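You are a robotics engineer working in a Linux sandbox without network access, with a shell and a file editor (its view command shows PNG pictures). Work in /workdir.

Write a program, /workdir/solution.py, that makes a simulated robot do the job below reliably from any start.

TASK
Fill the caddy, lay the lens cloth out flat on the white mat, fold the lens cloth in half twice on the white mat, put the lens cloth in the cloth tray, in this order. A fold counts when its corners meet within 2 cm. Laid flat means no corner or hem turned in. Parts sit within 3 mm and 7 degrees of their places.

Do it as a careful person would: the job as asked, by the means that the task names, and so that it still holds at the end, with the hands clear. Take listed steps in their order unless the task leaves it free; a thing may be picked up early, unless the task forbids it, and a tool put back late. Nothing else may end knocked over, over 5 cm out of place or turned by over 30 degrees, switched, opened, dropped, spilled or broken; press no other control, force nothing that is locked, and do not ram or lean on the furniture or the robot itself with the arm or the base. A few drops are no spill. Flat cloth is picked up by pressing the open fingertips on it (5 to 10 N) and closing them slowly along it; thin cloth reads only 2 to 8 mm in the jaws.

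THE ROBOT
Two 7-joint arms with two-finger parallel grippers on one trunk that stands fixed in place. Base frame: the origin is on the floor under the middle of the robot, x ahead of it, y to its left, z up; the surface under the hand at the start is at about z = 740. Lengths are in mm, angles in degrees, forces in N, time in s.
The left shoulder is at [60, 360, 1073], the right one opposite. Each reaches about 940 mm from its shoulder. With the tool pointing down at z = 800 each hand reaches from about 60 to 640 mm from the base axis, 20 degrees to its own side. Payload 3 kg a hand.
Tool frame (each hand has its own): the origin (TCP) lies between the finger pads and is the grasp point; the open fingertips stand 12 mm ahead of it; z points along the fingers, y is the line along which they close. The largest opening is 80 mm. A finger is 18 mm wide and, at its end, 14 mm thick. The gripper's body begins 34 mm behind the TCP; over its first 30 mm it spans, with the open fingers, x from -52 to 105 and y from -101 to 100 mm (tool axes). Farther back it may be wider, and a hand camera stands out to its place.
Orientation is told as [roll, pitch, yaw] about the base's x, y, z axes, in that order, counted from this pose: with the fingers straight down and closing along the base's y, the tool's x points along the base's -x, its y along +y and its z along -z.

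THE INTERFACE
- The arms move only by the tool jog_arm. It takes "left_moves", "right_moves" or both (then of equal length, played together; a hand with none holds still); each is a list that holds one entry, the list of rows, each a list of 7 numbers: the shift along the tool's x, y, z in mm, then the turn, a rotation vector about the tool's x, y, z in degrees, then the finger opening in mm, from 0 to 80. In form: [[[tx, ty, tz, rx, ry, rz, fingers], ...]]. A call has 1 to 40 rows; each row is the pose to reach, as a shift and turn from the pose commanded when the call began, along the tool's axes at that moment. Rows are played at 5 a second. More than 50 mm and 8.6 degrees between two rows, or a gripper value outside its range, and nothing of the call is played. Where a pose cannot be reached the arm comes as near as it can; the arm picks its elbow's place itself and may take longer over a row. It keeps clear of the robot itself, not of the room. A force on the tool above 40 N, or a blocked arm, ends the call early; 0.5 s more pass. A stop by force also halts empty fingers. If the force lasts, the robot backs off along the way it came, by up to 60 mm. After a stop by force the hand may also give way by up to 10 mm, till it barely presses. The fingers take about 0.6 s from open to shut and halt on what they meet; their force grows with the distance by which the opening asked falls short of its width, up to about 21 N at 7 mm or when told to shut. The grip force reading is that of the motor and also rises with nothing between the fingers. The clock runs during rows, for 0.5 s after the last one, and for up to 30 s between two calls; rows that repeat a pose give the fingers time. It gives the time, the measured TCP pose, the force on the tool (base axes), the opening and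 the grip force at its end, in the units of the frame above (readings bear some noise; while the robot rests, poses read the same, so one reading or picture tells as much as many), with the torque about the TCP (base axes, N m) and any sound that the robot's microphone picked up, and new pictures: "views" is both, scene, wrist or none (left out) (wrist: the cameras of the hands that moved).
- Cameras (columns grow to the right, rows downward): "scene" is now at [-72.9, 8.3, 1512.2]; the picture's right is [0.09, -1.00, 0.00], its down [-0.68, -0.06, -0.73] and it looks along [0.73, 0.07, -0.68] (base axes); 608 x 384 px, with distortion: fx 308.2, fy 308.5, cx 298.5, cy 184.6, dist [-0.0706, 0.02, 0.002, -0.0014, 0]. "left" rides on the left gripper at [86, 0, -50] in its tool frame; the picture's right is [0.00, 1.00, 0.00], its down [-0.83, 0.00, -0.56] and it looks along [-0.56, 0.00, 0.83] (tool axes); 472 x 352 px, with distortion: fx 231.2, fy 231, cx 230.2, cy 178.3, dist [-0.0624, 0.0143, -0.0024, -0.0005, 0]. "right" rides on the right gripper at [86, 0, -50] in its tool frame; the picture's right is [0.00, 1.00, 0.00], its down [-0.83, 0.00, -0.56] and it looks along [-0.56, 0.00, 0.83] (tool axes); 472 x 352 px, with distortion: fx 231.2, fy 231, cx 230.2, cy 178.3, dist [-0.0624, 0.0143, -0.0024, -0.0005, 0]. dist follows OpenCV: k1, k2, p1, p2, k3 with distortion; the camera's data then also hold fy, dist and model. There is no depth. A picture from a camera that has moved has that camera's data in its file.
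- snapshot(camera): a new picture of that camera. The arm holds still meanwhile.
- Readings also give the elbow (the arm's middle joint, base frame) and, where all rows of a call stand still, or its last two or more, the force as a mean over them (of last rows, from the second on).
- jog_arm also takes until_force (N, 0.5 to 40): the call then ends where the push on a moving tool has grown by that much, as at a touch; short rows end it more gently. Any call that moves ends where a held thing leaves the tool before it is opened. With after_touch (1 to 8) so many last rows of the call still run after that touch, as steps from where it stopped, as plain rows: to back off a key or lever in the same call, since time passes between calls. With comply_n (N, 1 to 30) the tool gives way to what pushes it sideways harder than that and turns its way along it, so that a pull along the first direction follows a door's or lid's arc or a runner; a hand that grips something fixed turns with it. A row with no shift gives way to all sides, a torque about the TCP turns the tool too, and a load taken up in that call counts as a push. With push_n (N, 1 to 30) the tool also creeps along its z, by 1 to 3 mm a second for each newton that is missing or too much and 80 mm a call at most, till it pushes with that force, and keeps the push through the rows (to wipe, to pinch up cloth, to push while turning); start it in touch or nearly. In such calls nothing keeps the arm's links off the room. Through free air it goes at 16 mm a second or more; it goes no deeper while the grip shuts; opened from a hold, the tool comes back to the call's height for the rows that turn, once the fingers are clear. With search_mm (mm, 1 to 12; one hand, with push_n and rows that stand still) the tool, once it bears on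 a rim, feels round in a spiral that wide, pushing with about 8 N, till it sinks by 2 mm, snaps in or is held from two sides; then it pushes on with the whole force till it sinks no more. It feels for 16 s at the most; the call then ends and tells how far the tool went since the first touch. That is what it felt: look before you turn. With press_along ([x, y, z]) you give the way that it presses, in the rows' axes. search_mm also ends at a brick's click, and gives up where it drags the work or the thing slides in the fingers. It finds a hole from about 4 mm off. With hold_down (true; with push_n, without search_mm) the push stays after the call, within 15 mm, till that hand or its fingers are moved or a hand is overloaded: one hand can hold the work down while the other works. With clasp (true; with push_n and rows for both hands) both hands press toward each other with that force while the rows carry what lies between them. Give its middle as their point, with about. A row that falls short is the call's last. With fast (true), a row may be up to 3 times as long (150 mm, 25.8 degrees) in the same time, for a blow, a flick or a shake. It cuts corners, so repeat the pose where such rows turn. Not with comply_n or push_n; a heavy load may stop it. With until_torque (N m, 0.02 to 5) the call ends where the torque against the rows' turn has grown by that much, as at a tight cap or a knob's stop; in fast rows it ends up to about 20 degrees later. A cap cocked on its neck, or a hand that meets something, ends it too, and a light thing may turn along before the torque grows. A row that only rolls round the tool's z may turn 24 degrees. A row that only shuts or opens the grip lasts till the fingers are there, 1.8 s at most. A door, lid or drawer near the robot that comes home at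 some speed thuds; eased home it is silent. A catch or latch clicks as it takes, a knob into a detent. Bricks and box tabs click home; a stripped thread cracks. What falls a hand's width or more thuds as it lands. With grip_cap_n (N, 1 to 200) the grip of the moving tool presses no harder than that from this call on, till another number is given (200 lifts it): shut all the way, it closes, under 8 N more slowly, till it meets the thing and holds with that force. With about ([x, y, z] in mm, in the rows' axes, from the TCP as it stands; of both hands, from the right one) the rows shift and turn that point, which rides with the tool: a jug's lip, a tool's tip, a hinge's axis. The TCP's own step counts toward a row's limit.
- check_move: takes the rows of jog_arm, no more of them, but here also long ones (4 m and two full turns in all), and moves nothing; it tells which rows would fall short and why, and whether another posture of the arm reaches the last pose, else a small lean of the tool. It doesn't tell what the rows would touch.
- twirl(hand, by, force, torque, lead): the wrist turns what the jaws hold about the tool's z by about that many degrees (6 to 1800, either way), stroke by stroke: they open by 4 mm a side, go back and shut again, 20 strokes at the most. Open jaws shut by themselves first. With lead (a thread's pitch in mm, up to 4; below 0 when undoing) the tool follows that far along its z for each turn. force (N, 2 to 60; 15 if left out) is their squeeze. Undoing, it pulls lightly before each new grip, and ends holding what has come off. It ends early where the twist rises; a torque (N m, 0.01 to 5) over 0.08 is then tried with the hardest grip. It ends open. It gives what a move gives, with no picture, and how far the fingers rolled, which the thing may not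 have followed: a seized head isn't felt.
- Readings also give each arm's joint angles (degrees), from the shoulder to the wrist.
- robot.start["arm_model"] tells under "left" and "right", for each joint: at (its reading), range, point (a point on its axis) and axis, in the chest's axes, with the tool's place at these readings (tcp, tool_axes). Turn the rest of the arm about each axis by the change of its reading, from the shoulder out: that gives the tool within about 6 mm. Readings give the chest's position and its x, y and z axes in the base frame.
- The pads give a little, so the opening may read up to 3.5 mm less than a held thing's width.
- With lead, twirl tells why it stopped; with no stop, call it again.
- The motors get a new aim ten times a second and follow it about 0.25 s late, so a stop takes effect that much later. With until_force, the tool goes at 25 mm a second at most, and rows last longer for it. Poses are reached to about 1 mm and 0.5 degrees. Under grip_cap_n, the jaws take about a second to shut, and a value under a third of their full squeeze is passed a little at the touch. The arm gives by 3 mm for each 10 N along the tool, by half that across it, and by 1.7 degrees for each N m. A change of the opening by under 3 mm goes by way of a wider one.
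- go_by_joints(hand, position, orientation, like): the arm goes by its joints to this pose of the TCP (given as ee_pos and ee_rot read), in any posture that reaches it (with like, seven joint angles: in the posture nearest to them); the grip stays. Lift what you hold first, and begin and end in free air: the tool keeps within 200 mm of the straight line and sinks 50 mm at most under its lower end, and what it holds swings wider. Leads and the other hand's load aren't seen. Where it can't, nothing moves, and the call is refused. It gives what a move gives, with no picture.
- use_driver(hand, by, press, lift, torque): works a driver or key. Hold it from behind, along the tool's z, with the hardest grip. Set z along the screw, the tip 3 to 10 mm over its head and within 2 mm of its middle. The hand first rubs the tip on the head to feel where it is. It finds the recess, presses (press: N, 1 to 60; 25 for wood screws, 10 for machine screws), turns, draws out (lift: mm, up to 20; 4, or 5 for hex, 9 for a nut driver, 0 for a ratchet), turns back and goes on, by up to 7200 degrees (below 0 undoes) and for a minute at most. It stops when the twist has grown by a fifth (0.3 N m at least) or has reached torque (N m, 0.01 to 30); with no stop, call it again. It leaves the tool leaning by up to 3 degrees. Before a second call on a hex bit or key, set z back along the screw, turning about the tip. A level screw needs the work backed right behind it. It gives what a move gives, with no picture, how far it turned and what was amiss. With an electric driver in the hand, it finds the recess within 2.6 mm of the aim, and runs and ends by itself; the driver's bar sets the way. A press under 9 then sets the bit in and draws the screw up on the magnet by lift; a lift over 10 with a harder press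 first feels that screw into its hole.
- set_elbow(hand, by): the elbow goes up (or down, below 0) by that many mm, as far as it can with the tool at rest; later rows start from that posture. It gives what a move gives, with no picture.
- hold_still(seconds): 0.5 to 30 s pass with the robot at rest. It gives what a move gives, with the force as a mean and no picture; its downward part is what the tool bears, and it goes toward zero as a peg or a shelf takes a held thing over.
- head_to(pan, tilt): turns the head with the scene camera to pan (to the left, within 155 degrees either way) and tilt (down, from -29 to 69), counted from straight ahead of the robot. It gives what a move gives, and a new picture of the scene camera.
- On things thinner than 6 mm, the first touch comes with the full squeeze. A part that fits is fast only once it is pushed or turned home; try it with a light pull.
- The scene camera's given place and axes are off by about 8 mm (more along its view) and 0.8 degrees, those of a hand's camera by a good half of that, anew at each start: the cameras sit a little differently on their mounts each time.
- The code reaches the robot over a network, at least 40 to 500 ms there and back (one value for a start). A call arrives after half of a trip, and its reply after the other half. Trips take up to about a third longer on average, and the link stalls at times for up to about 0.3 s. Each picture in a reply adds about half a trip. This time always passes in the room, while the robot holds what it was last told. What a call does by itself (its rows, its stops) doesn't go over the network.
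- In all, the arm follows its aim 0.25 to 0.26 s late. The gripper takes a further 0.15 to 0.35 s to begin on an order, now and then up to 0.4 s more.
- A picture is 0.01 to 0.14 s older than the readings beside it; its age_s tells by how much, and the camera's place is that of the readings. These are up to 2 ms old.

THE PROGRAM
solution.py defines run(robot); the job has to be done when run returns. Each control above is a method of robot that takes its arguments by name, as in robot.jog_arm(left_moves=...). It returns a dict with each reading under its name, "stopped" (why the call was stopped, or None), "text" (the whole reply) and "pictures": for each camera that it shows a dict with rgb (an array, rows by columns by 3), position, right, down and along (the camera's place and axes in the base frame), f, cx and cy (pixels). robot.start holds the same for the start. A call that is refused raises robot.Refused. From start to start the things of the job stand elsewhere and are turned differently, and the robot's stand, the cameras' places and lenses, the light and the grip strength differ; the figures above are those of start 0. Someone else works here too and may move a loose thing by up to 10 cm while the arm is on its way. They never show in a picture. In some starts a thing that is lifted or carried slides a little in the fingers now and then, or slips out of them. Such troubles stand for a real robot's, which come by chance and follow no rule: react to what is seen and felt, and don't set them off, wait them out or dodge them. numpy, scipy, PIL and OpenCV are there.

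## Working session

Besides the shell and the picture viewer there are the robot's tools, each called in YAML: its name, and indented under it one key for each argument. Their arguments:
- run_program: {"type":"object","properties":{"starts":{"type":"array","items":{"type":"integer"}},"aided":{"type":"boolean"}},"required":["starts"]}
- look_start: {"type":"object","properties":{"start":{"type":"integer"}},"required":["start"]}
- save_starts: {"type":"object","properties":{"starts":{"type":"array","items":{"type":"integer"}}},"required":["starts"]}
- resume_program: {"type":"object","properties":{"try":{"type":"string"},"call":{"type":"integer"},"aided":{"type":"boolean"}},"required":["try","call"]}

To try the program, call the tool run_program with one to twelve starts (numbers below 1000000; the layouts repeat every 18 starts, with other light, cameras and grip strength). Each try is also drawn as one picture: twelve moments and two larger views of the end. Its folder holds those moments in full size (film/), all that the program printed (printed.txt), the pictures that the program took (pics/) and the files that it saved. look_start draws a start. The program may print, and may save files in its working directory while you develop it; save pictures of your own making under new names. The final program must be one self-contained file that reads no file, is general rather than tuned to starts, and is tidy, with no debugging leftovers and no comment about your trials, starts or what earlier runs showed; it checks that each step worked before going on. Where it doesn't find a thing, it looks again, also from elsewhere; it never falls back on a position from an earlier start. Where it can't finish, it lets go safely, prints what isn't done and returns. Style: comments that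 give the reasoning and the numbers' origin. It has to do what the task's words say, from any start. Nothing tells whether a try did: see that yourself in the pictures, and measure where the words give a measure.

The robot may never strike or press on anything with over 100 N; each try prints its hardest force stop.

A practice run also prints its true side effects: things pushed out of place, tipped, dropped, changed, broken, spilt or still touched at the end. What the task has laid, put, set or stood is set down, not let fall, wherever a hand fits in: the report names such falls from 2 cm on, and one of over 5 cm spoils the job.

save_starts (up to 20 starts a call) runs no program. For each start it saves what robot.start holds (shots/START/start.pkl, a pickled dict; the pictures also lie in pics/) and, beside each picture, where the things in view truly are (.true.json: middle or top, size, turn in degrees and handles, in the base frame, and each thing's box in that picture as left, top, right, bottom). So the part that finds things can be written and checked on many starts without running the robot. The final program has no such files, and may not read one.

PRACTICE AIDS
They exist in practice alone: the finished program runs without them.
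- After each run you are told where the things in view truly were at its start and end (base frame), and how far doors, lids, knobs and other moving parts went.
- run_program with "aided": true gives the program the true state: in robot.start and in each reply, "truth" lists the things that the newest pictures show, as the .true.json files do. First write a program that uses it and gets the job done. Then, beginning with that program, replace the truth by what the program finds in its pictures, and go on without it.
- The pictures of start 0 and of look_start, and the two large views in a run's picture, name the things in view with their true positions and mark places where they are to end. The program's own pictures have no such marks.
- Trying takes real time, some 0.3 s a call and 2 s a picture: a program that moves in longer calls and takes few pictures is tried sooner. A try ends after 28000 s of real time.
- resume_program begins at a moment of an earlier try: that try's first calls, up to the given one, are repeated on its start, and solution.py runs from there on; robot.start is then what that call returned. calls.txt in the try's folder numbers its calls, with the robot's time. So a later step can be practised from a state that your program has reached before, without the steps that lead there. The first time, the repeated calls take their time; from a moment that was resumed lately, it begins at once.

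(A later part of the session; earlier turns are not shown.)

View /workdir/tmp/a.png

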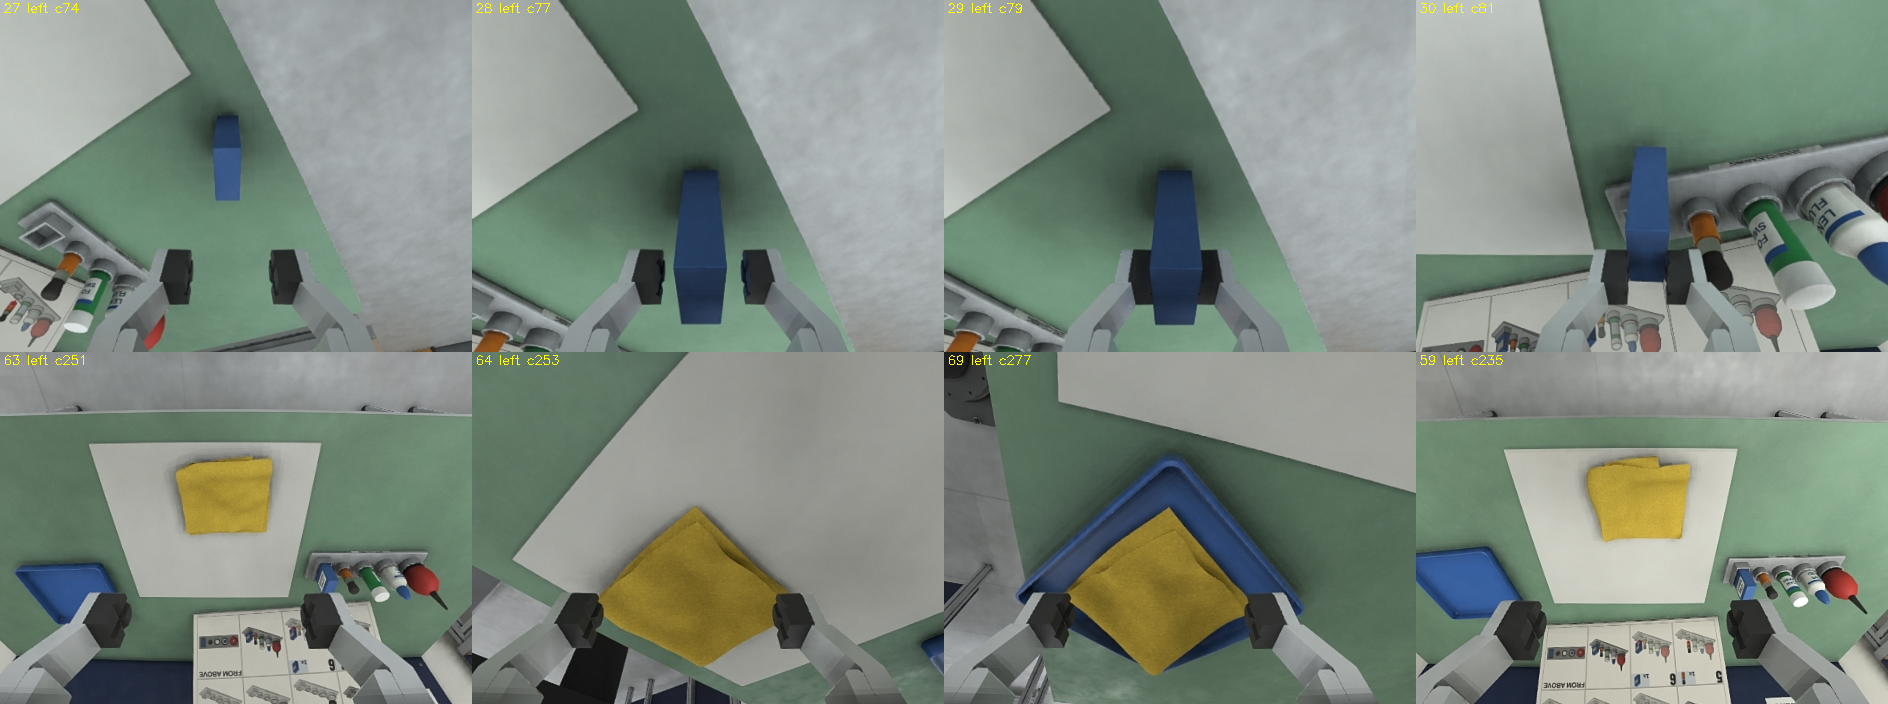

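```bash
cd /workdir; wc -l src/*.py; cat src/85_fold.py
```

```text
    43 src/00_head.py
   237 src/10_arms.py
   164 src/20_view.py
   145 src/30_mat.py
   312 src/40_parts.py
    66 src/50_bench.py
   494 src/60_caddy.py
   144 src/70_sheet.py
   468 src/80_cloth.py
   314 src/85_fold.py
    12 src/99_main.py
  2399 total



class Folding(Spreading):
    """Folds the flat cloth twice and puts it in the tray.

    For a fold both hands pinch the middle line and lift it, so that the halves hang side by side and their ends meet
    by their own weight. Then they are laid down together.
    """

    # For laying halves 140 long: how far the fingertips are short of their goal, how high, and how far they trail
    # the hand. Trailing fingers hold the crease as it is going to lie, which keeps the layers in line.
    LAYING = ((180, 156, 22), (180, 124, 22), (120, 91, 22), (25, 31, 8), (0, 8, 0))
    CREASE = 24.0       # the crease comes to lie this far beyond the fingertips
    PATIENCE = 2000.0   # seconds; enough to spread and fold the cloth five times over

    def __init__(self, bench):
        super().__init__(bench)
        self.tray_hand = "right" if bench.tray.middle[1] < self.mat.middle[1] else "left"
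        self.home = None                            # where the tray belongs, while it stands beside the mat
        self.wall = -90 * SIDE[self.tray_hand]      # about the way that its wall on the mat's side faces
        self.entry = -self.wall                     # and the way that the cloth has come into it

    def run(self):
        try:
            self.work()
        finally:
            self.put_down()
            self.return_tray()

    def work(self):
        """Goes on from how the cloth is seen to lie. A step that has spoilt it leads back to spreading."""
        stages = ((None, self.spread), (self.is_flat, self.fold_first), (self.is_halved, self.fold_second),
                  (self.is_quartered, self.stow), (self.is_stowed, None))
        stage, near = 0, Shape(self.bench.first_views[0])
        near = near.middle if near.found else self.place
        while self.arms.reply["clock"] < self.PATIENCE:
            try:
                shape = self.find(near)
                near = shape.middle
                stage = next((s for s in (stage + 1, stage) if s and stages[s][0](shape)), 0)
                if stages[stage][1] is None:
                    return
                near = stages[stage][1](shape)
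            except Mishap:
                near = self.place if self.holding else near
                self.put_down()
        raise Trouble("the cloth would not lie as it should")

    def spread(self, shape):
        """A tray that stands beside the mat would be in the way, so it is emptied and put back first."""
        if self.home is None:
            return super().spread(shape)
        if not self.on_mat(shape):
            self.gather(shape)
            self.put_down()
        self.return_tray()
        return self.place

    def on_mat(self, shape):
        return self.mat.beyond(shape.rim).max() < 1

    def is_flat(self, shape):
        return (self.on_mat(shape) and shape.is_oblong(272, 292, 0.94) and shape.share > 0.935 and shape.blunt() < 22
                and abs(shape.turn - self.mat.turn) < 8 and shape.middle[0] < self.place[0] + 20)

    def is_halved(self, shape):
        """Layers that are out of line make the strip longer than the cloth's side, and blunt its corners."""
        return (self.on_mat(shape) and shape.is_oblong((133, 268), (150, 285), 0.9) and shape.blunt() < 20
                and abs(shape.turn) < 12)

    def is_quartered(self, shape):
        """The lower half's corners may be hidden, but if it lies askew, the outline is off a quarter's size."""
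        return (self.on_mat(shape) and shape.is_oblong(136, 151, 0.85) and abs(shape.turn) < 20
                and self.corners_meet(shape, -45 * SIDE[self.tray_hand], MAT_TOP, strokes=2))

    def is_stowed(self, shape):
        return (self.bench.tray.beyond(shape.rim).max() < 8 and shape.is_oblong(120, 172, 0.78)
                and self.corners_meet(shape, self.entry + 180, TRAY_FLOOR))

    # ---- folding

    def laying(self, takes, middle, turn, end, way):
        """The stations from the pinch at middle to the end of the laying; the cloth is set square on the way."""
        pivot = lifted(middle, CLOTH_TOP)
        return [{h: shifted(tipped(spun(p, middle, self.mat.turn - turn), pivot, way, trail),
                            *(end - middle - back * way), height) for h, p in takes.items()}
                for back, height, trail in self.LAYING]

    def lay_ridge(self, stations, way):
        """Lifts the pinched line and lays it. The hands move on as they open, which tips the crease over flat."""
        self.lift(HANDS, 50, step=15)
        self.together({h: shifted(self.arms.aim[h], z=115) for h in HANDS}, step=20, rest=2)
        self.together(stations[0], step=25, turn=4, rest=3)
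        self.together(*stations[1:], step=20, turn=4, rest=1)
        self.holding = set()
        steps = ((0, 10), (0, 20), (8, 30), (18, 40), (28, 50), (38, 50), (45, 50), (45, 50))
        self.arms.play({h: [(shifted(p, *(on * way)), opening) for on, opening in steps] for h, p in stations[-1].items()})
        self.lift(HANDS, 100, step=30)

    def fold_first(self, shape):
        """Folds along the line across the table, by a pinch 20 inside either side hem."""
        spans = {h: shape.span(heading(shape.turn), SIDE[h] * (shape.size[1] / 2 - 20)) for h in HANDS}
        middle = shape.at(np.mean(list(spans.values())), 0)
        ends = shape.span(heading(shape.turn + 90))
        takes = {h: self.touching(h, middle + (hem - 20 * SIDE[h]) * heading(shape.turn + 90), [shape.turn - 90 * SIDE[h]])
                 for h, hem in zip(("right", "left"), ends)}
        # Should the fold go wrong, its upper hem is as good as one that has trailed, and it opens out by that.
        self.trailed, self.layings = self.FAR, 0
        self.come_down(takes, self.PINCH, short=5)
        for hand, take in takes.items():
            self.press_evenly(hand, take, 7.5)
        self.close_slowly(HANDS, closing(self.PINCH))
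        # The crease goes 12 inside the mat's near edge, for the far hand's reach in the second fold.
        way = -heading(self.mat.turn)
        end = np.array([self.mat.middle[0] - self.mat.side / 2 + 12 + self.CREASE, self.place[1]])
        self.lay_ridge(self.laying(takes, middle, shape.turn, end, way), way)
        return end + [CLOTH_SIDE / 4 - self.CREASE, 0]

    def fold_second(self, shape):
        """Folds the strip along the line ahead."""
        way = heading(self.mat.turn + 90) * SIDE[self.tray_hand]        # the crease is to face the tray
        middle = shape.at(0, shape.span(heading(shape.turn + 90)).mean())
        self.trailed = None
        takes = self.pinch_strip(shape, middle)
        # Ending 15 past the mat's middle, the hems touch down just on the mat.
        for on in sorted(range(-35, 130, 10), key=lambda on: abs(on - 15)):
            end = np.array([middle[0], self.mat.middle[1]]) + on * way
            stations = self.laying(takes, middle, shape.turn, end, way)
            if all(self.fits(h, p) and self.fits(h, shifted(p, *(45 * way))) for s in stations for h, p in s.items()):
                break
        self.lay_ridge(stations, way)
        return end + (self.CREASE - CLOTH_SIDE / 4) * way

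    def pinch_strip(self, shape, middle):
        """Takes both layers of the strip into each hand, and gives the hands' poses.

        Fingertips move only the layer that they touch. So one hand pinches on the very crease, where the layers are
        one, and lightly, since the mat would hold the lower layer back. At the other end the upper hem is slid back
        and the lower one pinched. The upper layer then rides into the jaws, lying snugly on that ridge.
        """
        arms, far, near = self.arms, self.near_hand, OTHER[self.near_hand]
        ahead = heading(shape.turn)
        crease, hem = shape.span(ahead, (middle - shape.middle) @ left_of(ahead))

        def at(hand, x, lean):
            return on_edge(middle + x * ahead, CLOTH_TOP, shape.turn - 180 * SIDE[hand], lean * ahead)

        # To leave room for the other's palm, the near hand leans back by 38, camera up, and waits behind the crease.
        self.come_down({near: shifted(at(near, crease - 12, 38), z=8), far: at(far, hem - 9, 2)}, self.PINCH, 5)
        # The crease and the hems are wavy, so each hand takes its aim from close by.
        crease -= layer_edges(self.bench.look(near), middle + crease * ahead, -ahead)[0].min()
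        for tries_left in (3, 2, 1, 0):
            lower, upper = hem + layer_edges(self.bench.look(far), middle + hem * ahead, ahead)
            bare = lower - upper
            if bare.min() > 11 or bare.max() > 19 or not tries_left:
                break
            # About 5 of the stroke are lost before the hem follows.
            self.press_evenly(far, at(far, upper.min() - 9, 2), 7)
            self.stroke(far, (bare.mean() - 18) * ahead, 7)
            self.lift([far], 8)
        # Leaning by 18, the far fingertips touch with one edge, and their last 6 mm stand clear over the upper hem.
        takes = {near: at(near, crease + 5, 38), far: at(far, min(upper.max() + 11, lower.min() - 2), -18)}
        self.press(near, takes[near], 7)
        self.ease(near, 2)
        self.press_evenly(far, takes[far], 7)
        self.close_slowly(HANDS, closing(self.PINCH, 24))
        try:
            self.close_slowly(HANDS, [16, 8, 0, 0, 0])
        except Slip:
            for hand in sorted(set(HANDS) - self.holding):
                arms.go(hand, shifted(takes[hand], z=10), (shifted(takes[hand], z=10), self.PINCH), rest=3)
                self.press(hand, takes[hand], 6)
                self.close_slowly([hand], closing(self.PINCH))
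        # 4 mm more between the hands draw the ridge straight; the far hand stands up to leave room for its palm.
        apart = {near: -2 * ahead, far: 2 * ahead}
        upright = {near: 0.0, far: np.r_[0, 0, 0, 0, 8 * ahead]}
        self.together({h: shifted(arms.aim[h], *apart[h], 6) + upright[h] for h in HANDS})
        return {h: shifted(takes[h], *apart[h]) + upright[h] for h in HANDS}

    def corners_meet(self, shape, facing, ground, strokes=0):
        """Checks the open corner, which points about that way, from close by. A top layer that has fallen short is
        stroked toward the corners under it, so many times at most."""
        facing -= wrap(facing - shape.turn - 45, 90)
        out = heading(facing)
        corner = shape.corner(out)
        # From outside the corner the camera sees each layer's edge.
        looks = [(h, within_reach(h, pose(corner - 5 * out, ground + 88, facing + end))) for h in HANDS
                 for end in (-540, -180, 180)]
        hand, look = min(looks, key=lambda c: np.linalg.norm(c[1][4:]) + 5 * max(-yaw_room(*c), 0))
        for strokes_left in range(strokes, -1, -1):
            self.travel({**self.make_way(hand, corner), hand: look}, {hand: 80})
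            seen = open_corner(self.bench.look(hand), corner, facing, ground + 3)
            if seen is None or cdist(seen[1], seen[1]).max() > 18:
                return False
            top, tips = seen
            short = cdist([top], tips).max()
            start = self.touching(hand, top - 30 * out, [look[3], *self.far_yaws(hand, top)], ground + 10)
            if not (strokes_left and 14 < short < 45) or start is None:
                return short < 20
            self.come_down({hand: start}, 10, short=12)
            self.press(hand, start, 3)
            self.stroke(hand, tips.mean(0) - 5 * out - top, 3)
            self.lift([hand], 30)

    # ---- to the tray

    TRAIL = 100.0       # the towed cloth turns like a trailer whose axle is this far behind the grip
    BITE = 10.0         # the fingers close this far behind the corner's tip

    def stow(self, shape):
        """Draws the cloth low over the table into the tray, by the corner where both creases meet. All layers are one
        there; any other grip shifts them, and hanging from one hand the cloth would lose its shape.

        That corner ends up at the tray's far side, which is out of reach where the tray stands. So the tray is first
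        slid up beside the mat, with its diagonal along the way that the cloth comes.
        """
        hand = self.tray_hand
        tray = self.find_tray(self.bench.tray.middle)
        self.home = self.home or tray
        # 8 clear of the mat, and whole on the table.
        station = self.mat.middle + [-80, SIDE[hand] * ((self.mat.side + TRAY_SIDE * 2 ** 0.5) / 2 + 8)]
        self.slide_tray(station, azimuth(self.closed_corner(shape)[0] - station) + 45 * SIDE[hand])
        tray, shape = self.bench.tray, self.find(shape.middle)
        if not shape.is_oblong(120, 165, 0.8):
            return shape.middle
        grip, facing = self.closed_corner(shape)
        self.come_down({hand: on_edge(grip, MAT_TOP + 3, facing - 180 * SIDE[hand], (0, 0))}, 76, short=0)
        # Without pressing: the fingers push both creases inward, and the corner rises between them.
        self.arms.play({hand: [(self.arms.aim[hand], w) for w in [*range(72, 0, -4), 0, 0, 0]]})
        self.holding.add(hand)
        self.check()
        self.entry = tray.turn + 45 + 90 * round((azimuth(tray.middle - grip) - tray.turn - 45) / 90)
        end = tray.middle + (dist(grip, shape.middle) + 3) * heading(self.entry)
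        self.carry({hand: self.towing(grip, facing, end)}, step=20, turn=6, rest=1)
        self.holding = set()
        self.arms.play({hand: [(self.arms.aim[hand], w) for w in (8, 16, 24, 32, 40, 40)]})
        self.lift([hand], 80)
        return tray.middle

    def closed_corner(self, shape):
        """Where to grip it, and the way that it points."""
        facing = shape.turn + 135 * SIDE[self.tray_hand]
        return shape.corner(heading(facing)) - self.BITE * heading(facing), facing

    def towing(self, grip, facing, end):
        """Poses along a curve. The hand turns just as the cloth does: a twist would fan the layers out."""
        t = np.linspace(0, 1, 60)[:, None]
        points = grip, grip + 20 * heading(facing), end - 0.6 * dist(grip, end) * heading(self.entry), end
        curve = sum(k * (1 - t) ** (3 - i) * t ** i * p for i, (k, p) in enumerate(zip((1, 3, 3, 1), points)))
        gone = np.r_[0, np.cumsum(np.linalg.norm(np.diff(curve, axis=0), axis=1))]
        way, axle = [], grip - self.TRAIL * heading(facing)
        for s in np.linspace(0, gone[-1], int(gone[-1] / 14) + 2)[1:]:
            xy = np.array([np.interp(s, gone, c) for c in curve.T])
            axle = xy - self.TRAIL * unit(xy - axle)
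            # The corner passes 25 over the rim, and comes down once the cloth's middle is in.
            z = np.interp(gone[-1] - s, (0, 10, 70, 230, 290), TRAY_RIM + np.array([-10, -6, 25, 25, 0]))
            yaw = facing + wrap(azimuth(xy - axle) - facing) - 180 * SIDE[self.tray_hand]
            way.append(on_edge(xy, min(z, MAT_TOP + 6 + s / 2), yaw, (0, 0)))
        return way

    def find_tray(self, near):
        """The tray is loose, so it is looked for anew each time."""
        for offset in ((0, 0), (-100, 120), (-100, -120)):
            xy = near + offset
            for _ in range(2):
                view = self.view_from_above(self.tray_hand, xy)
                rough = find_tray([view])
                if rough is None:
                    break
                xy, tray = rough.middle, fit_tray(view, rough)
                if tray is not None:
                    self.bench.tray = tray
                    return tray
        raise Trouble("the cloth tray was not found")

    def slide_tray(self, middle, facing):
        """Slides the tray to this place, with its wall on the mat's side facing this way."""
        arms, hand, side = self.arms, self.tray_hand, SIDE[self.tray_hand]

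        # The hand holds that wall or the near one, where the cloth has only its hems, and stays clear above these.
        def holds(at, facing, near_wall, aside, lean):
            along = facing - 90 * side
            outs = heading(facing), heading(along)
            xy = at + (TRAY_SIDE / 2 - 1.5) * outs[near_wall] + aside * (-outs[0] if near_wall else outs[1])
            return on_edge(xy, TRAY_RIM - 10, facing if near_wall else along, -lean * outs[1])

        grips = [(False, 45, 0), (True, 45, 0), (True, 65, 0)] + [(False, 60, lean) for lean in range(0, 39, 2)]
        for _ in range(3):
            tray = self.bench.tray
            now = self.wall + wrap(tray.turn - self.wall, 90)
            if dist(tray.middle, middle) < 15 and abs(now - facing) < 6:
                return
            places = [(tray.middle + share * (middle - tray.middle), now + share * (facing - now))
                      for share in np.linspace(0, 1, 12)]
            ways = ([holds(*place, *grip) for place in places] for grip in grips)
            way = next((way for way in ways if all(spare_reach(hand, p) > 12 for p in way)), None)
            if way is None:
                raise Trouble("the cloth tray is out of reach")
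            self.come_down({hand: way[0]}, 20, short=0)
            arms.grip({hand: 0})
            if arms.width(hand) >= self.EMPTY:
                arms.go(hand, *[shifted(p, z=1) for p in way], step=20, turn=5, rest=1)
                self.wall = facing
            arms.grip({hand: 16}, rows=2)
            self.lift([hand], 60)
            self.find_tray(middle)
        raise Trouble("the cloth tray would not slide")

    def return_tray(self):
        if self.home is not None:
            side = SIDE[self.tray_hand]
            self.slide_tray(self.home.middle, wrap(self.home.turn, 90) - 90 * side)
            self.home = None
```

```bash
cd /workdir; cat src/80_cloth.py
```

```text
# --------------------------------------------------------------------------------- handling the cloth

class Mishap(Exception):
    """A try that has come to nothing. The cloth is put down and taken as it then lies."""


class Slip(Mishap):
    """A hand that should hold the cloth is empty."""


def closing(start, end=0.0):
    """Openings for rows that close the jaws by about 4 each, and then give them time."""
    return [*np.linspace(start, end, round((start - end) / 4) + 1)[1:], end, end]


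class Handling:
    """The moves that all work on the cloth is made of."""

    EMPTY = 1.15        # shut jaws read up to 1.0, with cloth between them 1.5 or more
    HOVER = 900.0       # at this height the hand passes over the filled caddy
    # The ridge that a pinch raises is always a sixteenth of the cloth's side high, and its crest snaps to lines that
    # far apart. Opened so wide, each fingertip bears squarely on the second line from the crest, so that an aim
    # that is 6 off still gives the same crease.
    PINCH = 57.0

    def __init__(self, bench):
        self.bench, self.arms, self.mat = bench, bench.arms, bench.mat
        self.holding = set()
        # The flat cloth's place: 15 inside the mat's near edge for the reach, and 12 inside the side that is away
        # from the caddy.
        room = (self.mat.side - CLOTH_SIDE) / 2
        caddy_side = np.sign(bench.obstacles[:, 1].mean() - self.mat.middle[1])
        self.place = self.mat.middle + [15 - room, caddy_side * (12 - room)]
        self.near_hand = "left" if self.mat.middle[1] > 0 else "right"      # the one on the mat's side

    # ---- poses

    def fits(self, hand, p):
        """Whether the arm reaches the pose with room between the hand and the table, and the caddy."""
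        return (spare_reach(hand, p) >= 6 and palm_height(p) >= MAT_TOP + 6 and yaw_room(hand, p) >= -10
                and all(hand_gap(p, 60, self.bench.obstacles, part) >= 8 for part in (BODY, BRACKET)))

    def touching(self, hand, xy, yaws, z=CLOTH_TOP):
        """The most upright pose with both fingertips on the cloth at xy; None if there is none. It leans only about
        the line along which the fingers close, so that they press alike."""
        for lean, yaw in itertools.product(range(0, 39, 2), yaws):
            p = on_edge(xy, z, yaw, lean * heading(yaw) * np.sign(heading(yaw) @ outward(hand, xy)))
            if self.fits(hand, p):
                return p
        return None

    def far_yaws(self, hand, xy):
        """Camera outside, for work near by; else with the camera turned up, which lets the hand lean farthest."""
        return [-90 * SIDE[hand]] + [azimuth(outward(hand, xy)) - a * SIDE[hand] for a in (180, 160, 195, 140)]

    def facing(self, middle, gap, z, tilt=0.0):
        """Poses gap apart across the table, with each camera on the outside, where there is room for it."""
        return {h: within_reach(h, pose(middle + np.array([0, SIDE[h] * gap / 2]), z, -90 * SIDE[h],
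                                        (0, -tilt * SIDE[h]))) for h in HANDS}

    def raised(self, hand, z=HOVER):
        return at_height(self.arms.aim[hand], max(self.arms.aim[hand][2], z))

    # ---- moves

    def carry(self, ways, **options):
        """Plays a move that has to run to its end, with the cloth still in the hands that hold it."""
        self.check(self.arms.move(ways, **options))
        goals = {h: way[-1][0] if isinstance(way[-1], tuple) else way[-1] for h, way in ways.items()}
        if any(dist(self.arms.aim[h][:3], goal[:3]) > 80 for h, goal in goals.items()):
            raise Mishap("an arm fell short")

    def together(self, *stations, **options):
        self.carry({h: [s[h] for s in stations] for h in stations[0]}, **options)

    def check(self, done=True):
        empty = {h for h in self.holding if self.arms.width(h) < self.EMPTY}
        self.holding -= empty
        if empty:
            raise Slip("the cloth is not in the fingers")
        if not done:
            raise Mishap(self.arms.reply["stopped"])

    def make_way(self, hand, xy):
        """Where the other hand waits while this one works at xy; nothing if it holds the cloth."""
        other = OTHER[hand]
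        if other in self.holding:
            return {}
        return {other: pose((460, np.clip(xy[1] * SIDE[other] + 400, 150, 800) * SIDE[other]), 1030, -20 * SIDE[other])}

    def travel(self, goals, openings, slack=45.0):
        """Takes the hands up and over to these poses. Hands that have worked side by side part before they turn."""
        apart = 110 * (dist(*(self.arms.aim[h][:3] for h in HANDS)) < 300)
        self.together({h: self.raised(h) for h in goals}, {h: shifted(self.raised(h), y=apart * SIDE[h]) for h in goals},
                      {h: (p, openings.get(h, 80)) for h, p in goals.items()}, rest=2)
        for hand in goals:
            self.arms.set_posture(hand, slack if hand in openings else 50)

    def come_down(self, poses, opening, short=7.0):
        """Brings the hands to just above these poses. Two hands take up their stance apart and then close in."""
        if any(p is None for p in poses.values()):
            raise Mishap("the cloth is out of reach")
        apart = 110 * (len(poses) - 1)
        stance = {h: shifted(at_height(p, self.HOVER + 30), y=apart * SIDE[h]) for h, p in poses.items()}
        self.travel({**self.make_way(*next(iter(poses.items()))), **stance}, dict.fromkeys(poses, opening),
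                    15 if apart else 45)
        self.together({h: at_height(p, self.HOVER) for h, p in poses.items()},
                      {h: shifted(p, z=short + 33) for h, p in poses.items()}, rest=1)
        # What earlier pushes have left between aim and readings is taken out before the last stretch.
        self.arms.sync(poses)
        self.together({h: shifted(p, z=short) for h, p in poses.items()}, step=20, rest=1)
        self.arms.sync(poses)
        if any(dist(self.arms.aim[h][:3], p[:3] + [0, 0, short]) > 8 for h, p in poses.items()):
            raise Mishap("the hands did not get to their places")

    def lift(self, hands, height, way=(0.0, 0.0), step=20.0):
        self.together({h: within_reach(h, shifted(self.arms.aim[h], *way, height), 0) for h in hands},
                      step=step, rest=1)
        self.arms.sync(hands)

    def push(self, hand, way, force):
        """Plays these poses while the hand presses straight down."""
        self.check(self.arms.play({hand: [(p, self.arms.opening[hand]) for p in way]}, push_n=force,
                                  press_along=(-axes(way[0])[2]).tolist()))

    def press(self, hand, p, force):
        """From close above, presses the fingertips on the cloth at this pose."""
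        arms = self.arms
        arms.go(hand, at_height(p, max(arms.aim[hand][2], p[2] + 5)), shifted(p, z=5), step=10, turn=5, rest=1)
        self.push(hand, [arms.aim[hand]] * 6, force)

    def press_evenly(self, hand, p, force):
        """Presses, and rolls the hand till both fingertips bear alike. Under a degree of tilt takes all the load
        off one of them (0.3 N m a degree). That one slips, and the pinch comes off its line."""
        self.press(hand, p, force)
        for _ in range(6):
            p = self.arms.aim[hand]
            tip, across = TIP * axes(p)[:, 2], unit(axes(p)[:2, 1])
            uneven = (np.cross(tip, self.arms.force(hand)) / 1000 - self.arms.torque(hand))[:2] @ left_of(across)
            if abs(uneven) < 0.06:
                break
            self.push(hand, [tipped(p, p[:3] + tip, -across, np.clip(2.5 * uneven, -0.6, 0.6))] * 3, force)

    def stroke(self, hand, by, force):
        """Slides a pressing hand along the table."""
        self.push(hand, [shifted(self.arms.aim[hand], *(min(step / 6, 1) * by)) for step in range(1, 8)], force)

    def ease(self, hand, force):
        """Raises a pressing hand till it presses with about this force; each mm takes 2.2 N off."""
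        for _ in range(3):
            if (excess := self.arms.force(hand)[2] - force) > 0.3:
                self.arms.go(hand, shifted(self.arms.aim[hand], z=excess / 2.2), rest=3)

    def pinch(self, takes, opening=PINCH, force=7.5):
        """Presses the open fingertips on the cloth and closes them slowly along it."""
        self.come_down(takes, opening)
        self.close_slowly(takes, [opening] * 6 + closing(opening), push_n=force)

    def close_slowly(self, hands, openings, **options):
        arms = self.arms
        # Thin cloth gliding into the jaws can read as a thing that has left them, which ends the call.
        for _ in range(12):
            done = arms.play({h: [(arms.aim[h], w) for w in openings] for h in hands}, **options)
            if done or "left the tool" not in arms.reply["stopped"]:
                break
            openings = [w for w in openings if w <= max(max(arms.width(h) for h in hands), 0) + 2]
        self.holding |= set(hands)
        self.check(done)

    def release(self, hands):
        self.holding -= set(hands)
        self.arms.grip({h: 48 for h in hands}, rows=2)
        self.lift(hands, 110, step=30)

    def put_down(self):
        """After a mishap: lays what a hand still holds on the mat, and raises the open hands."""
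        arms = self.arms
        holders = [h for h in HANDS if arms.width(h) >= self.EMPTY and h in self.holding]
        holder = holders[0] if holders and max(arms.aim[h][2] for h in holders) > MAT_TOP + 60 else None
        self.holding = set()
        free = [h for h in HANDS if h != holder]
        arms.grip({h: max(arms.opening[h], 48) for h in free}, rows=2)
        arms.move({h: [self.raised(h), shifted(self.raised(h), y=120 * SIDE[h])] for h in free}, step=30, rest=1)
        arms.sync(HANDS)
        for hand in HANDS:
            arms.set_posture(hand, 70)
        if holder:
            self.bench.park(*free)
            way = [within_reach(holder, pose(self.place + [x, 0], z, -90 * SIDE[holder]))
                   for x, z in ((20, max(arms.aim[holder][2], 1000)), (20, 900), (-50, MAT_TOP + 45))]
            arms.go(holder, *way, step=30)
            arms.grip({holder: 70}, rows=2)
            arms.go(holder, self.raised(holder), step=30)

    # ---- looking

    def view_from_above(self, hand, xy, yaw=0.0):
        """The camera stands 340 over the table, and the whole flat cloth shows clear of the fingers."""
        over = within_reach(hand, pose(xy - 90 * heading(yaw), 1030, yaw))
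        self.travel({**self.make_way(hand, xy), hand: over}, {hand: 80})
        return self.bench.look(hand)

    def find(self, near):
        """The cloth's outline from straight above. If it is not near that place, the head and the hands look round."""
        def places():
            yield near
            self.bench.park(*HANDS)
            from_head = Shape(self.bench.look("scene"))
            if from_head.found:
                yield from_head.middle
            yield from (self.mat.middle + [-60, aside] for aside in (0, -300, 300, -550))

        for xy in places():
            for _ in range(3):
                shape = Shape(self.view_from_above("right" if xy[1] < 0 else "left", xy))
                if not shape.found or shape.whole and dist(shape.middle, xy) < 90:
                    break
                xy = shape.middle - [25 * (not shape.whole), 0]
            if shape.found:
                return shape
        raise Trouble("the lens cloth was not found")


class Spreading(Handling):
    """Lays the cloth out flat.

    The lowest point of a hanging cloth is a corner, and the lowest point under that one is the opposite corner. Held
    by both, the cloth is laid down as a triangle, whose tip is a neighbour of either. Hung from two neighbours it
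    opens out.

    When it is laid down, the hem that trails comes to lie flat and the one that is held does not. So it is laid
    toward the robot, taken neatly by the far hem, laid away, and taken neatly by the near hem. Laid toward the robot
    once more, that hem is tucked under, and it rolls out when the cloth is drawn away along the mat.
    """

    FAR, NEAR = 1, -1
    FLAP = 52.5                         # a hem is pinched three lines in, so that part of it hangs below the fingertips
    DROP = CLOTH_SIDE - FLAP - 18       # and the rest of the cloth this far below the TCP

    def __init__(self, bench):
        super().__init__(bench)
        self.trailed = None     # the hem that has just been laid flat
        self.layings = 0        # since the cloth was last taken up as a heap

    def spread(self, shape):
        """One step toward a flat cloth, chosen by how it lies. Gives where it lies then."""
        trailed, self.trailed = self.trailed, None
        self.layings += 1
        if self.layings <= 5:
            if trailed == self.FAR and (takes := self.hem_grips(shape, self.FAR)):
                return self.lay_away(self.take_hem(takes, self.FAR))
            # Where much of the cloth is hidden, what looks like a hem may be a fold.
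            if shape.share > (0.55 if trailed == self.NEAR else 0.8) and (takes := self.hem_grips(shape, self.NEAR)):
                near = self.lay_toward(self.take_hem(takes, self.NEAR), self.DROP)
                return self.draw_out(near) if trailed == self.NEAR or shape.blunt() < 22 else near
        self.layings = 0
        return self.lay_toward(self.hold_neighbours(self.hold_diagonal(self.gather(shape))) - 4, CLOTH_SIDE - 25)

    def gather(self, shape):
        """Takes hold of the cloth where it is broad, away from the table's edge and from the tray's wall, which
        the fingers would take along. Gives the hand."""
        scores = (np.minimum(shape.depth[shape.mask], 30) + np.minimum(shape.points[:, 0], 700) / 50
                  + np.minimum(abs(self.bench.tray.beyond(shape.points)), 60))
        for xy in shape.points[np.argsort(-scores)[::25][:60]]:
            hand = "right" if xy[1] < 60 else "left"
            take = self.touching(hand, xy, self.far_yaws(hand, xy), CLOTH_TOP + 4)
            if take is not None:
                self.pinch({hand: take}, opening=64, force=5)
                self.lift([hand], 80, step=15)
                return hand
        raise Trouble("the lens cloth is out of reach")

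    def take_lowest(self, holder):
        """The other hand takes the lowest point from the side; both end level with each other."""
        arms, hand = self.arms, OTHER[holder]
        # Between the shoulders, but over the mat, should the cloth slip.
        spot = np.array([self.mat.middle[0] - 90, np.clip(0, self.mat.middle[1] - 120, self.mat.middle[1] + 20)])
        top = self.facing(spot, 0, 1230, 15)[holder]

        def aside(point, back):
            # With the fingers nearly level, the palm stays clear of the cloth above the tip.
            return pose(point[:2] + [0, back * SIDE[hand]], point[2], -90 * SIDE[hand], (0, -80 * SIDE[hand]))

        def find_tip(*views):
            found = hanging_tip([*views, self.bench.look("scene")], top)
            if found is None or not self.fits(hand, aside(found[1], 60)):
                raise Mishap("the hanging cloth's tip was not seen")
            return found[1]

        arms.set_posture(hand, 35)
        self.carry({holder: [within_reach(holder, at_height(arms.aim[holder], 1170)), top],
                    hand: [(self.raised(hand, 1030), 80), aside(lifted(spot, 1010), 210)]}, rest=4)
        for h in HANDS:
            arms.set_posture(h, 70)
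        # The head sees how far the tip is from the hand, the hand's camera the rest: from afar, then close up.
        afar = self.bench.look(hand)
        grip = find_tip(afar)
        # Outlines tell least about how far away the tip is, so a hand that misses it tries deeper and shallower.
        for deeper in (4, 22, -12, 40):
            self.carry({hand: [(aside(grip + [0, 0, 10], 110), 80)]}, step=30, rest=3)
            grip = find_tip(afar, self.bench.look(hand))
            self.carry({hand: [aside(grip, 60), aside(grip, -deeper)]}, step=25, rest=1)
            arms.grip({hand: 0}, rows=2)
            if arms.width(hand) >= self.EMPTY:
                break
        self.holding.add(hand)
        self.check()
        # On an arc, so that the hands keep their distance.
        gap = np.clip(dist(top[:3], grip) - 25, 170, 320)
        ends = self.facing(spot, gap, 1120, 20)
        vias = {h: (arms.aim[h] + ends[h]) / 2 for h in HANDS}
        between = vias[hand][:3] - vias[holder][:3]
        wider = unit(between) * (gap - np.linalg.norm(between)) / 2
        self.together({hand: shifted(vias[hand], *wider), holder: shifted(vias[holder], *-wider)}, ends, step=35)

    def drop_end(self, hand):
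        self.holding.discard(hand)
        self.arms.grip({hand: 80}, rows=2)
        self.carry({hand: [shifted(self.arms.aim[hand], y=110 * SIDE[hand], z=20)]})

    def stretch(self, most):
        """Draws the hands apart till the cloth between them is taut, and gives their distance then."""
        left, right = (self.arms.aim[h] for h in HANDS)
        step = unit(left[:3] - right[:3]) * (most - dist(left[:3], right[:3])) / 2
        taut = not self.arms.move({"left": [shifted(left, *step)], "right": [shifted(right, *-step)]},
                                  step=2.5, until_force=2.5)
        self.check()
        return dist(*(self.arms.aim[h][:3] for h in HANDS)) if taut else np.inf

    def hold_diagonal(self, holder):
        """Gives the distance between the grips: near opposite corners they are 355 to 380 apart, else under 325."""
        at_corner = False
        for _ in range(5):
            try:
                self.take_lowest(holder)
                if at_corner and 335 < (gap := self.stretch(410)) < np.inf:
                    return gap
                holder, at_corner = OTHER[holder], True
            except Slip:
                # As long as one hand has the cloth, the other can try again.
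                if not self.holding:
                    raise
                at_corner |= holder not in self.holding
                holder, = self.holding
            self.drop_end(OTHER[holder])
        raise Mishap("no two opposite corners were found")

    def hold_neighbours(self, gap):
        """From the diagonal hold: lays the triangle, and one hand changes over to the upper layer's tip."""
        hand, holder = self.near_hand, OTHER[self.near_hand]
        middle = np.array([self.mat.middle[0] - 140, np.clip(0, self.place[1] - 80, self.place[1] + 80)])
        self.lay(gap - 6, 208, middle, 8)
        self.release([hand])
        shape = Shape(self.view_from_above(hand, middle + [90, 20 * SIDE[hand]], -80 * SIDE[hand]))
        if shape.share < 0.3:
            raise Mishap("the cloth does not lie as a triangle")
        tip = shape.rim[shape.rim[:, 0] > shape.rim[:, 0].max() - 5].mean(0)
        to_free, to_held = (unit(middle + [0, SIDE[h] * gap / 2] - tip) for h in (hand, holder))
        take = self.touching(hand, tip + self.FLAP * to_free + 30 * to_held, [azimuth(to_held)])
        self.pinch({hand: take})
        self.lift([hand], 30, 20 * to_held)
        self.together(self.facing(middle + [60, 40 * SIDE[holder]], 200, 900, 15),
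                      self.facing(middle + [40, 0], 200, 1090, 15), step=30, rest=1)
        self.arms.sync(HANDS)
        gap = self.stretch(300)
        if gap == np.inf:
            raise Mishap("the hands do not hold one hem")
        return gap

    def hem_grips(self, shape, which):
        """Pinches along the far or the near hem, 18 from the sides, where both fingertips are wholly on the cloth.
        None if that hem is not seen to lie across the table at its full length, or is out of reach."""
        hem = shape.hem(which)
        if hem is None:
            return None
        left, right, out = hem
        across = unit(left - right)
        spots = {h: corner - self.FLAP * out - 18 * SIDE[h] * across for h, corner in zip(HANDS, (left, right))}
        # A side that runs inward from its corner is followed by up to 20.
        for h, spot in spots.items():
            tips = [spot + step * out for step in (-35, 31)]
            inset = next((d for d in range(0, 21, 4) if all(shape.margin(tip - d * SIDE[h] * across) >= 11 for tip in tips)), None)
            if inset is None:
                return None
            spots[h] = spot - inset * SIDE[h] * across
        takes = {h: self.touching(h, spot, [azimuth(across) - 90 - 90 * SIDE[h]]) for h, spot in spots.items()}
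        return takes if all(p is not None for p in takes.values()) else None

    def take_hem(self, takes, which):
        """Lifts the cloth by a hem and draws that taut. Gives the distance between the grips."""
        self.pinch(takes)
        gap = dist(*(p[:2] + TIP * axes(p)[:2, 2] for p in takes.values()))
        self.lift(HANDS, 80, (-40 * which, 0))
        self.together(self.facing(self.place - [60, 0], gap - 6, 1020), step=35, rest=1)
        return min(self.stretch(gap + 30) - 4, gap + 30)

    def lay(self, gap, depth, end, tilt=0.0):
        """Lays the cloth, which hangs depth low, while drawing it toward the robot till the hands are at end. Its
        lower edge has to meet the mat at a flat angle and trail a good way, or it would be turned under."""
        stations = ((depth + 45, depth + 40), (depth + 45, depth + 8), (depth - 15, depth - 25), (25, 50), (0, 24))
        self.together(*[self.facing(end + [x, 0], gap, MAT_TOP + z, tilt) for x, z in stations], step=30, rest=1)

    def lay_toward(self, gap, depth):
        """The hands end 20 short of the mat, which leaves the edge of a tucked hem on it, where it can't snag."""
        end = np.array([self.mat.middle[0] - self.mat.side / 2 - 20, self.place[1]])
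        self.lay(gap, depth, end)
        self.release(HANDS)
        self.trailed = self.FAR
        return end + [100, 0]

    def lay_away(self, gap):
        """The near hem touches down just on the mat; the hands go on as far as they can."""
        start = np.array([self.mat.middle[0] - self.mat.side / 2 + 5, self.place[1]])

        def station(x, z):
            return self.facing(start + [x, 0], gap, MAT_TOP + z)

        end = next((x for x in range(220, 150, -5) if all(self.fits(*pair) for pair in station(x, 45).items())), 150)
        self.together(station(0, self.DROP + 45), rest=3)
        self.together(station(0, self.DROP + 8), station(50, self.DROP - 22), station(end - 10, 105), station(end, 45),
                      step=30, rest=1)
        self.release(HANDS)
        self.trailed = self.NEAR
        return start + [110, 0]

    def draw_out(self, near):
        """Draws the cloth as far away as the hand reaches, by the middle of its far hem."""
        shape, hand = self.find(near), self.near_hand
        if (hem := shape.hem(self.FAR)) is None:
            return shape.middle
        left, right, out = hem
        aside = ((left + right) / 2 - shape.middle) @ left_of(out)
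        start = shape.middle + aside * left_of(out) + (shape.span(out, aside)[1] - 22) * out
        for farther in range(60, -1, -5):
            end = self.place + [CLOTH_SIDE / 2 - 16 + farther, 0]
            if (last := self.touching(hand, end, [self.mat.turn, self.mat.turn - 180 * SIDE[hand]])) is not None:
                self.slide({hand: (spun(shifted(last, *(start - end)), start, azimuth(out) - self.mat.turn), last)}, 78)
                self.trailed = self.NEAR
                return self.draw_home(self.place + [farther, 0])
        raise Mishap("the cloth's place is out of reach")

    def draw_home(self, near):
        """Draws the cloth back to its place by both near corners, which also smooths it."""
        shape = self.find(near)
        if (hem := shape.hem(self.NEAR)) is None or shape.share < 0.8:
            return shape.middle
        left, right, out = hem
        ways = {}
        for hand, corner in zip(HANDS, (left, right)):
            # Both fingertips of a hand lie just inside the corner.
            inside = np.array([28, -14 * SIDE[hand]])
            places = (corner + turned(inside, azimuth(-out)),
                      self.place + turned(inside + CLOTH_SIDE / 2 * np.array([-1, SIDE[hand]]), self.mat.turn))
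            ways[hand] = [on_edge(xy, CLOTH_TOP, turn - 90 * SIDE[hand], (0, 0))
                          for xy, turn in zip(places, (azimuth(-out), self.mat.turn))]
        if all(self.fits(hand, way[0]) for hand, way in ways.items()):
            self.slide(ways, 16)
        return self.place

    def slide(self, ways, opening):
        """Presses the fingertips on the cloth at each hand's first pose, and draws it along to the last."""
        self.come_down({h: first for h, (first, _) in ways.items()}, opening, short=5)
        first, last = next(iter(ways.values()))
        shares = [0] * 5 + list(np.linspace(0, 1, int(dist(first[:2], last[:2]) / 9) + 3)[1:]) + [1]
        self.check(self.arms.play({h: [(self.arms.aim[h] + share * (b - a), opening) for share in shares]
                                   for h, (a, b) in ways.items()}, push_n=6, press_along=(-axes(first)[2]).tolist()))
        self.lift(ways, 60, step=25)
```

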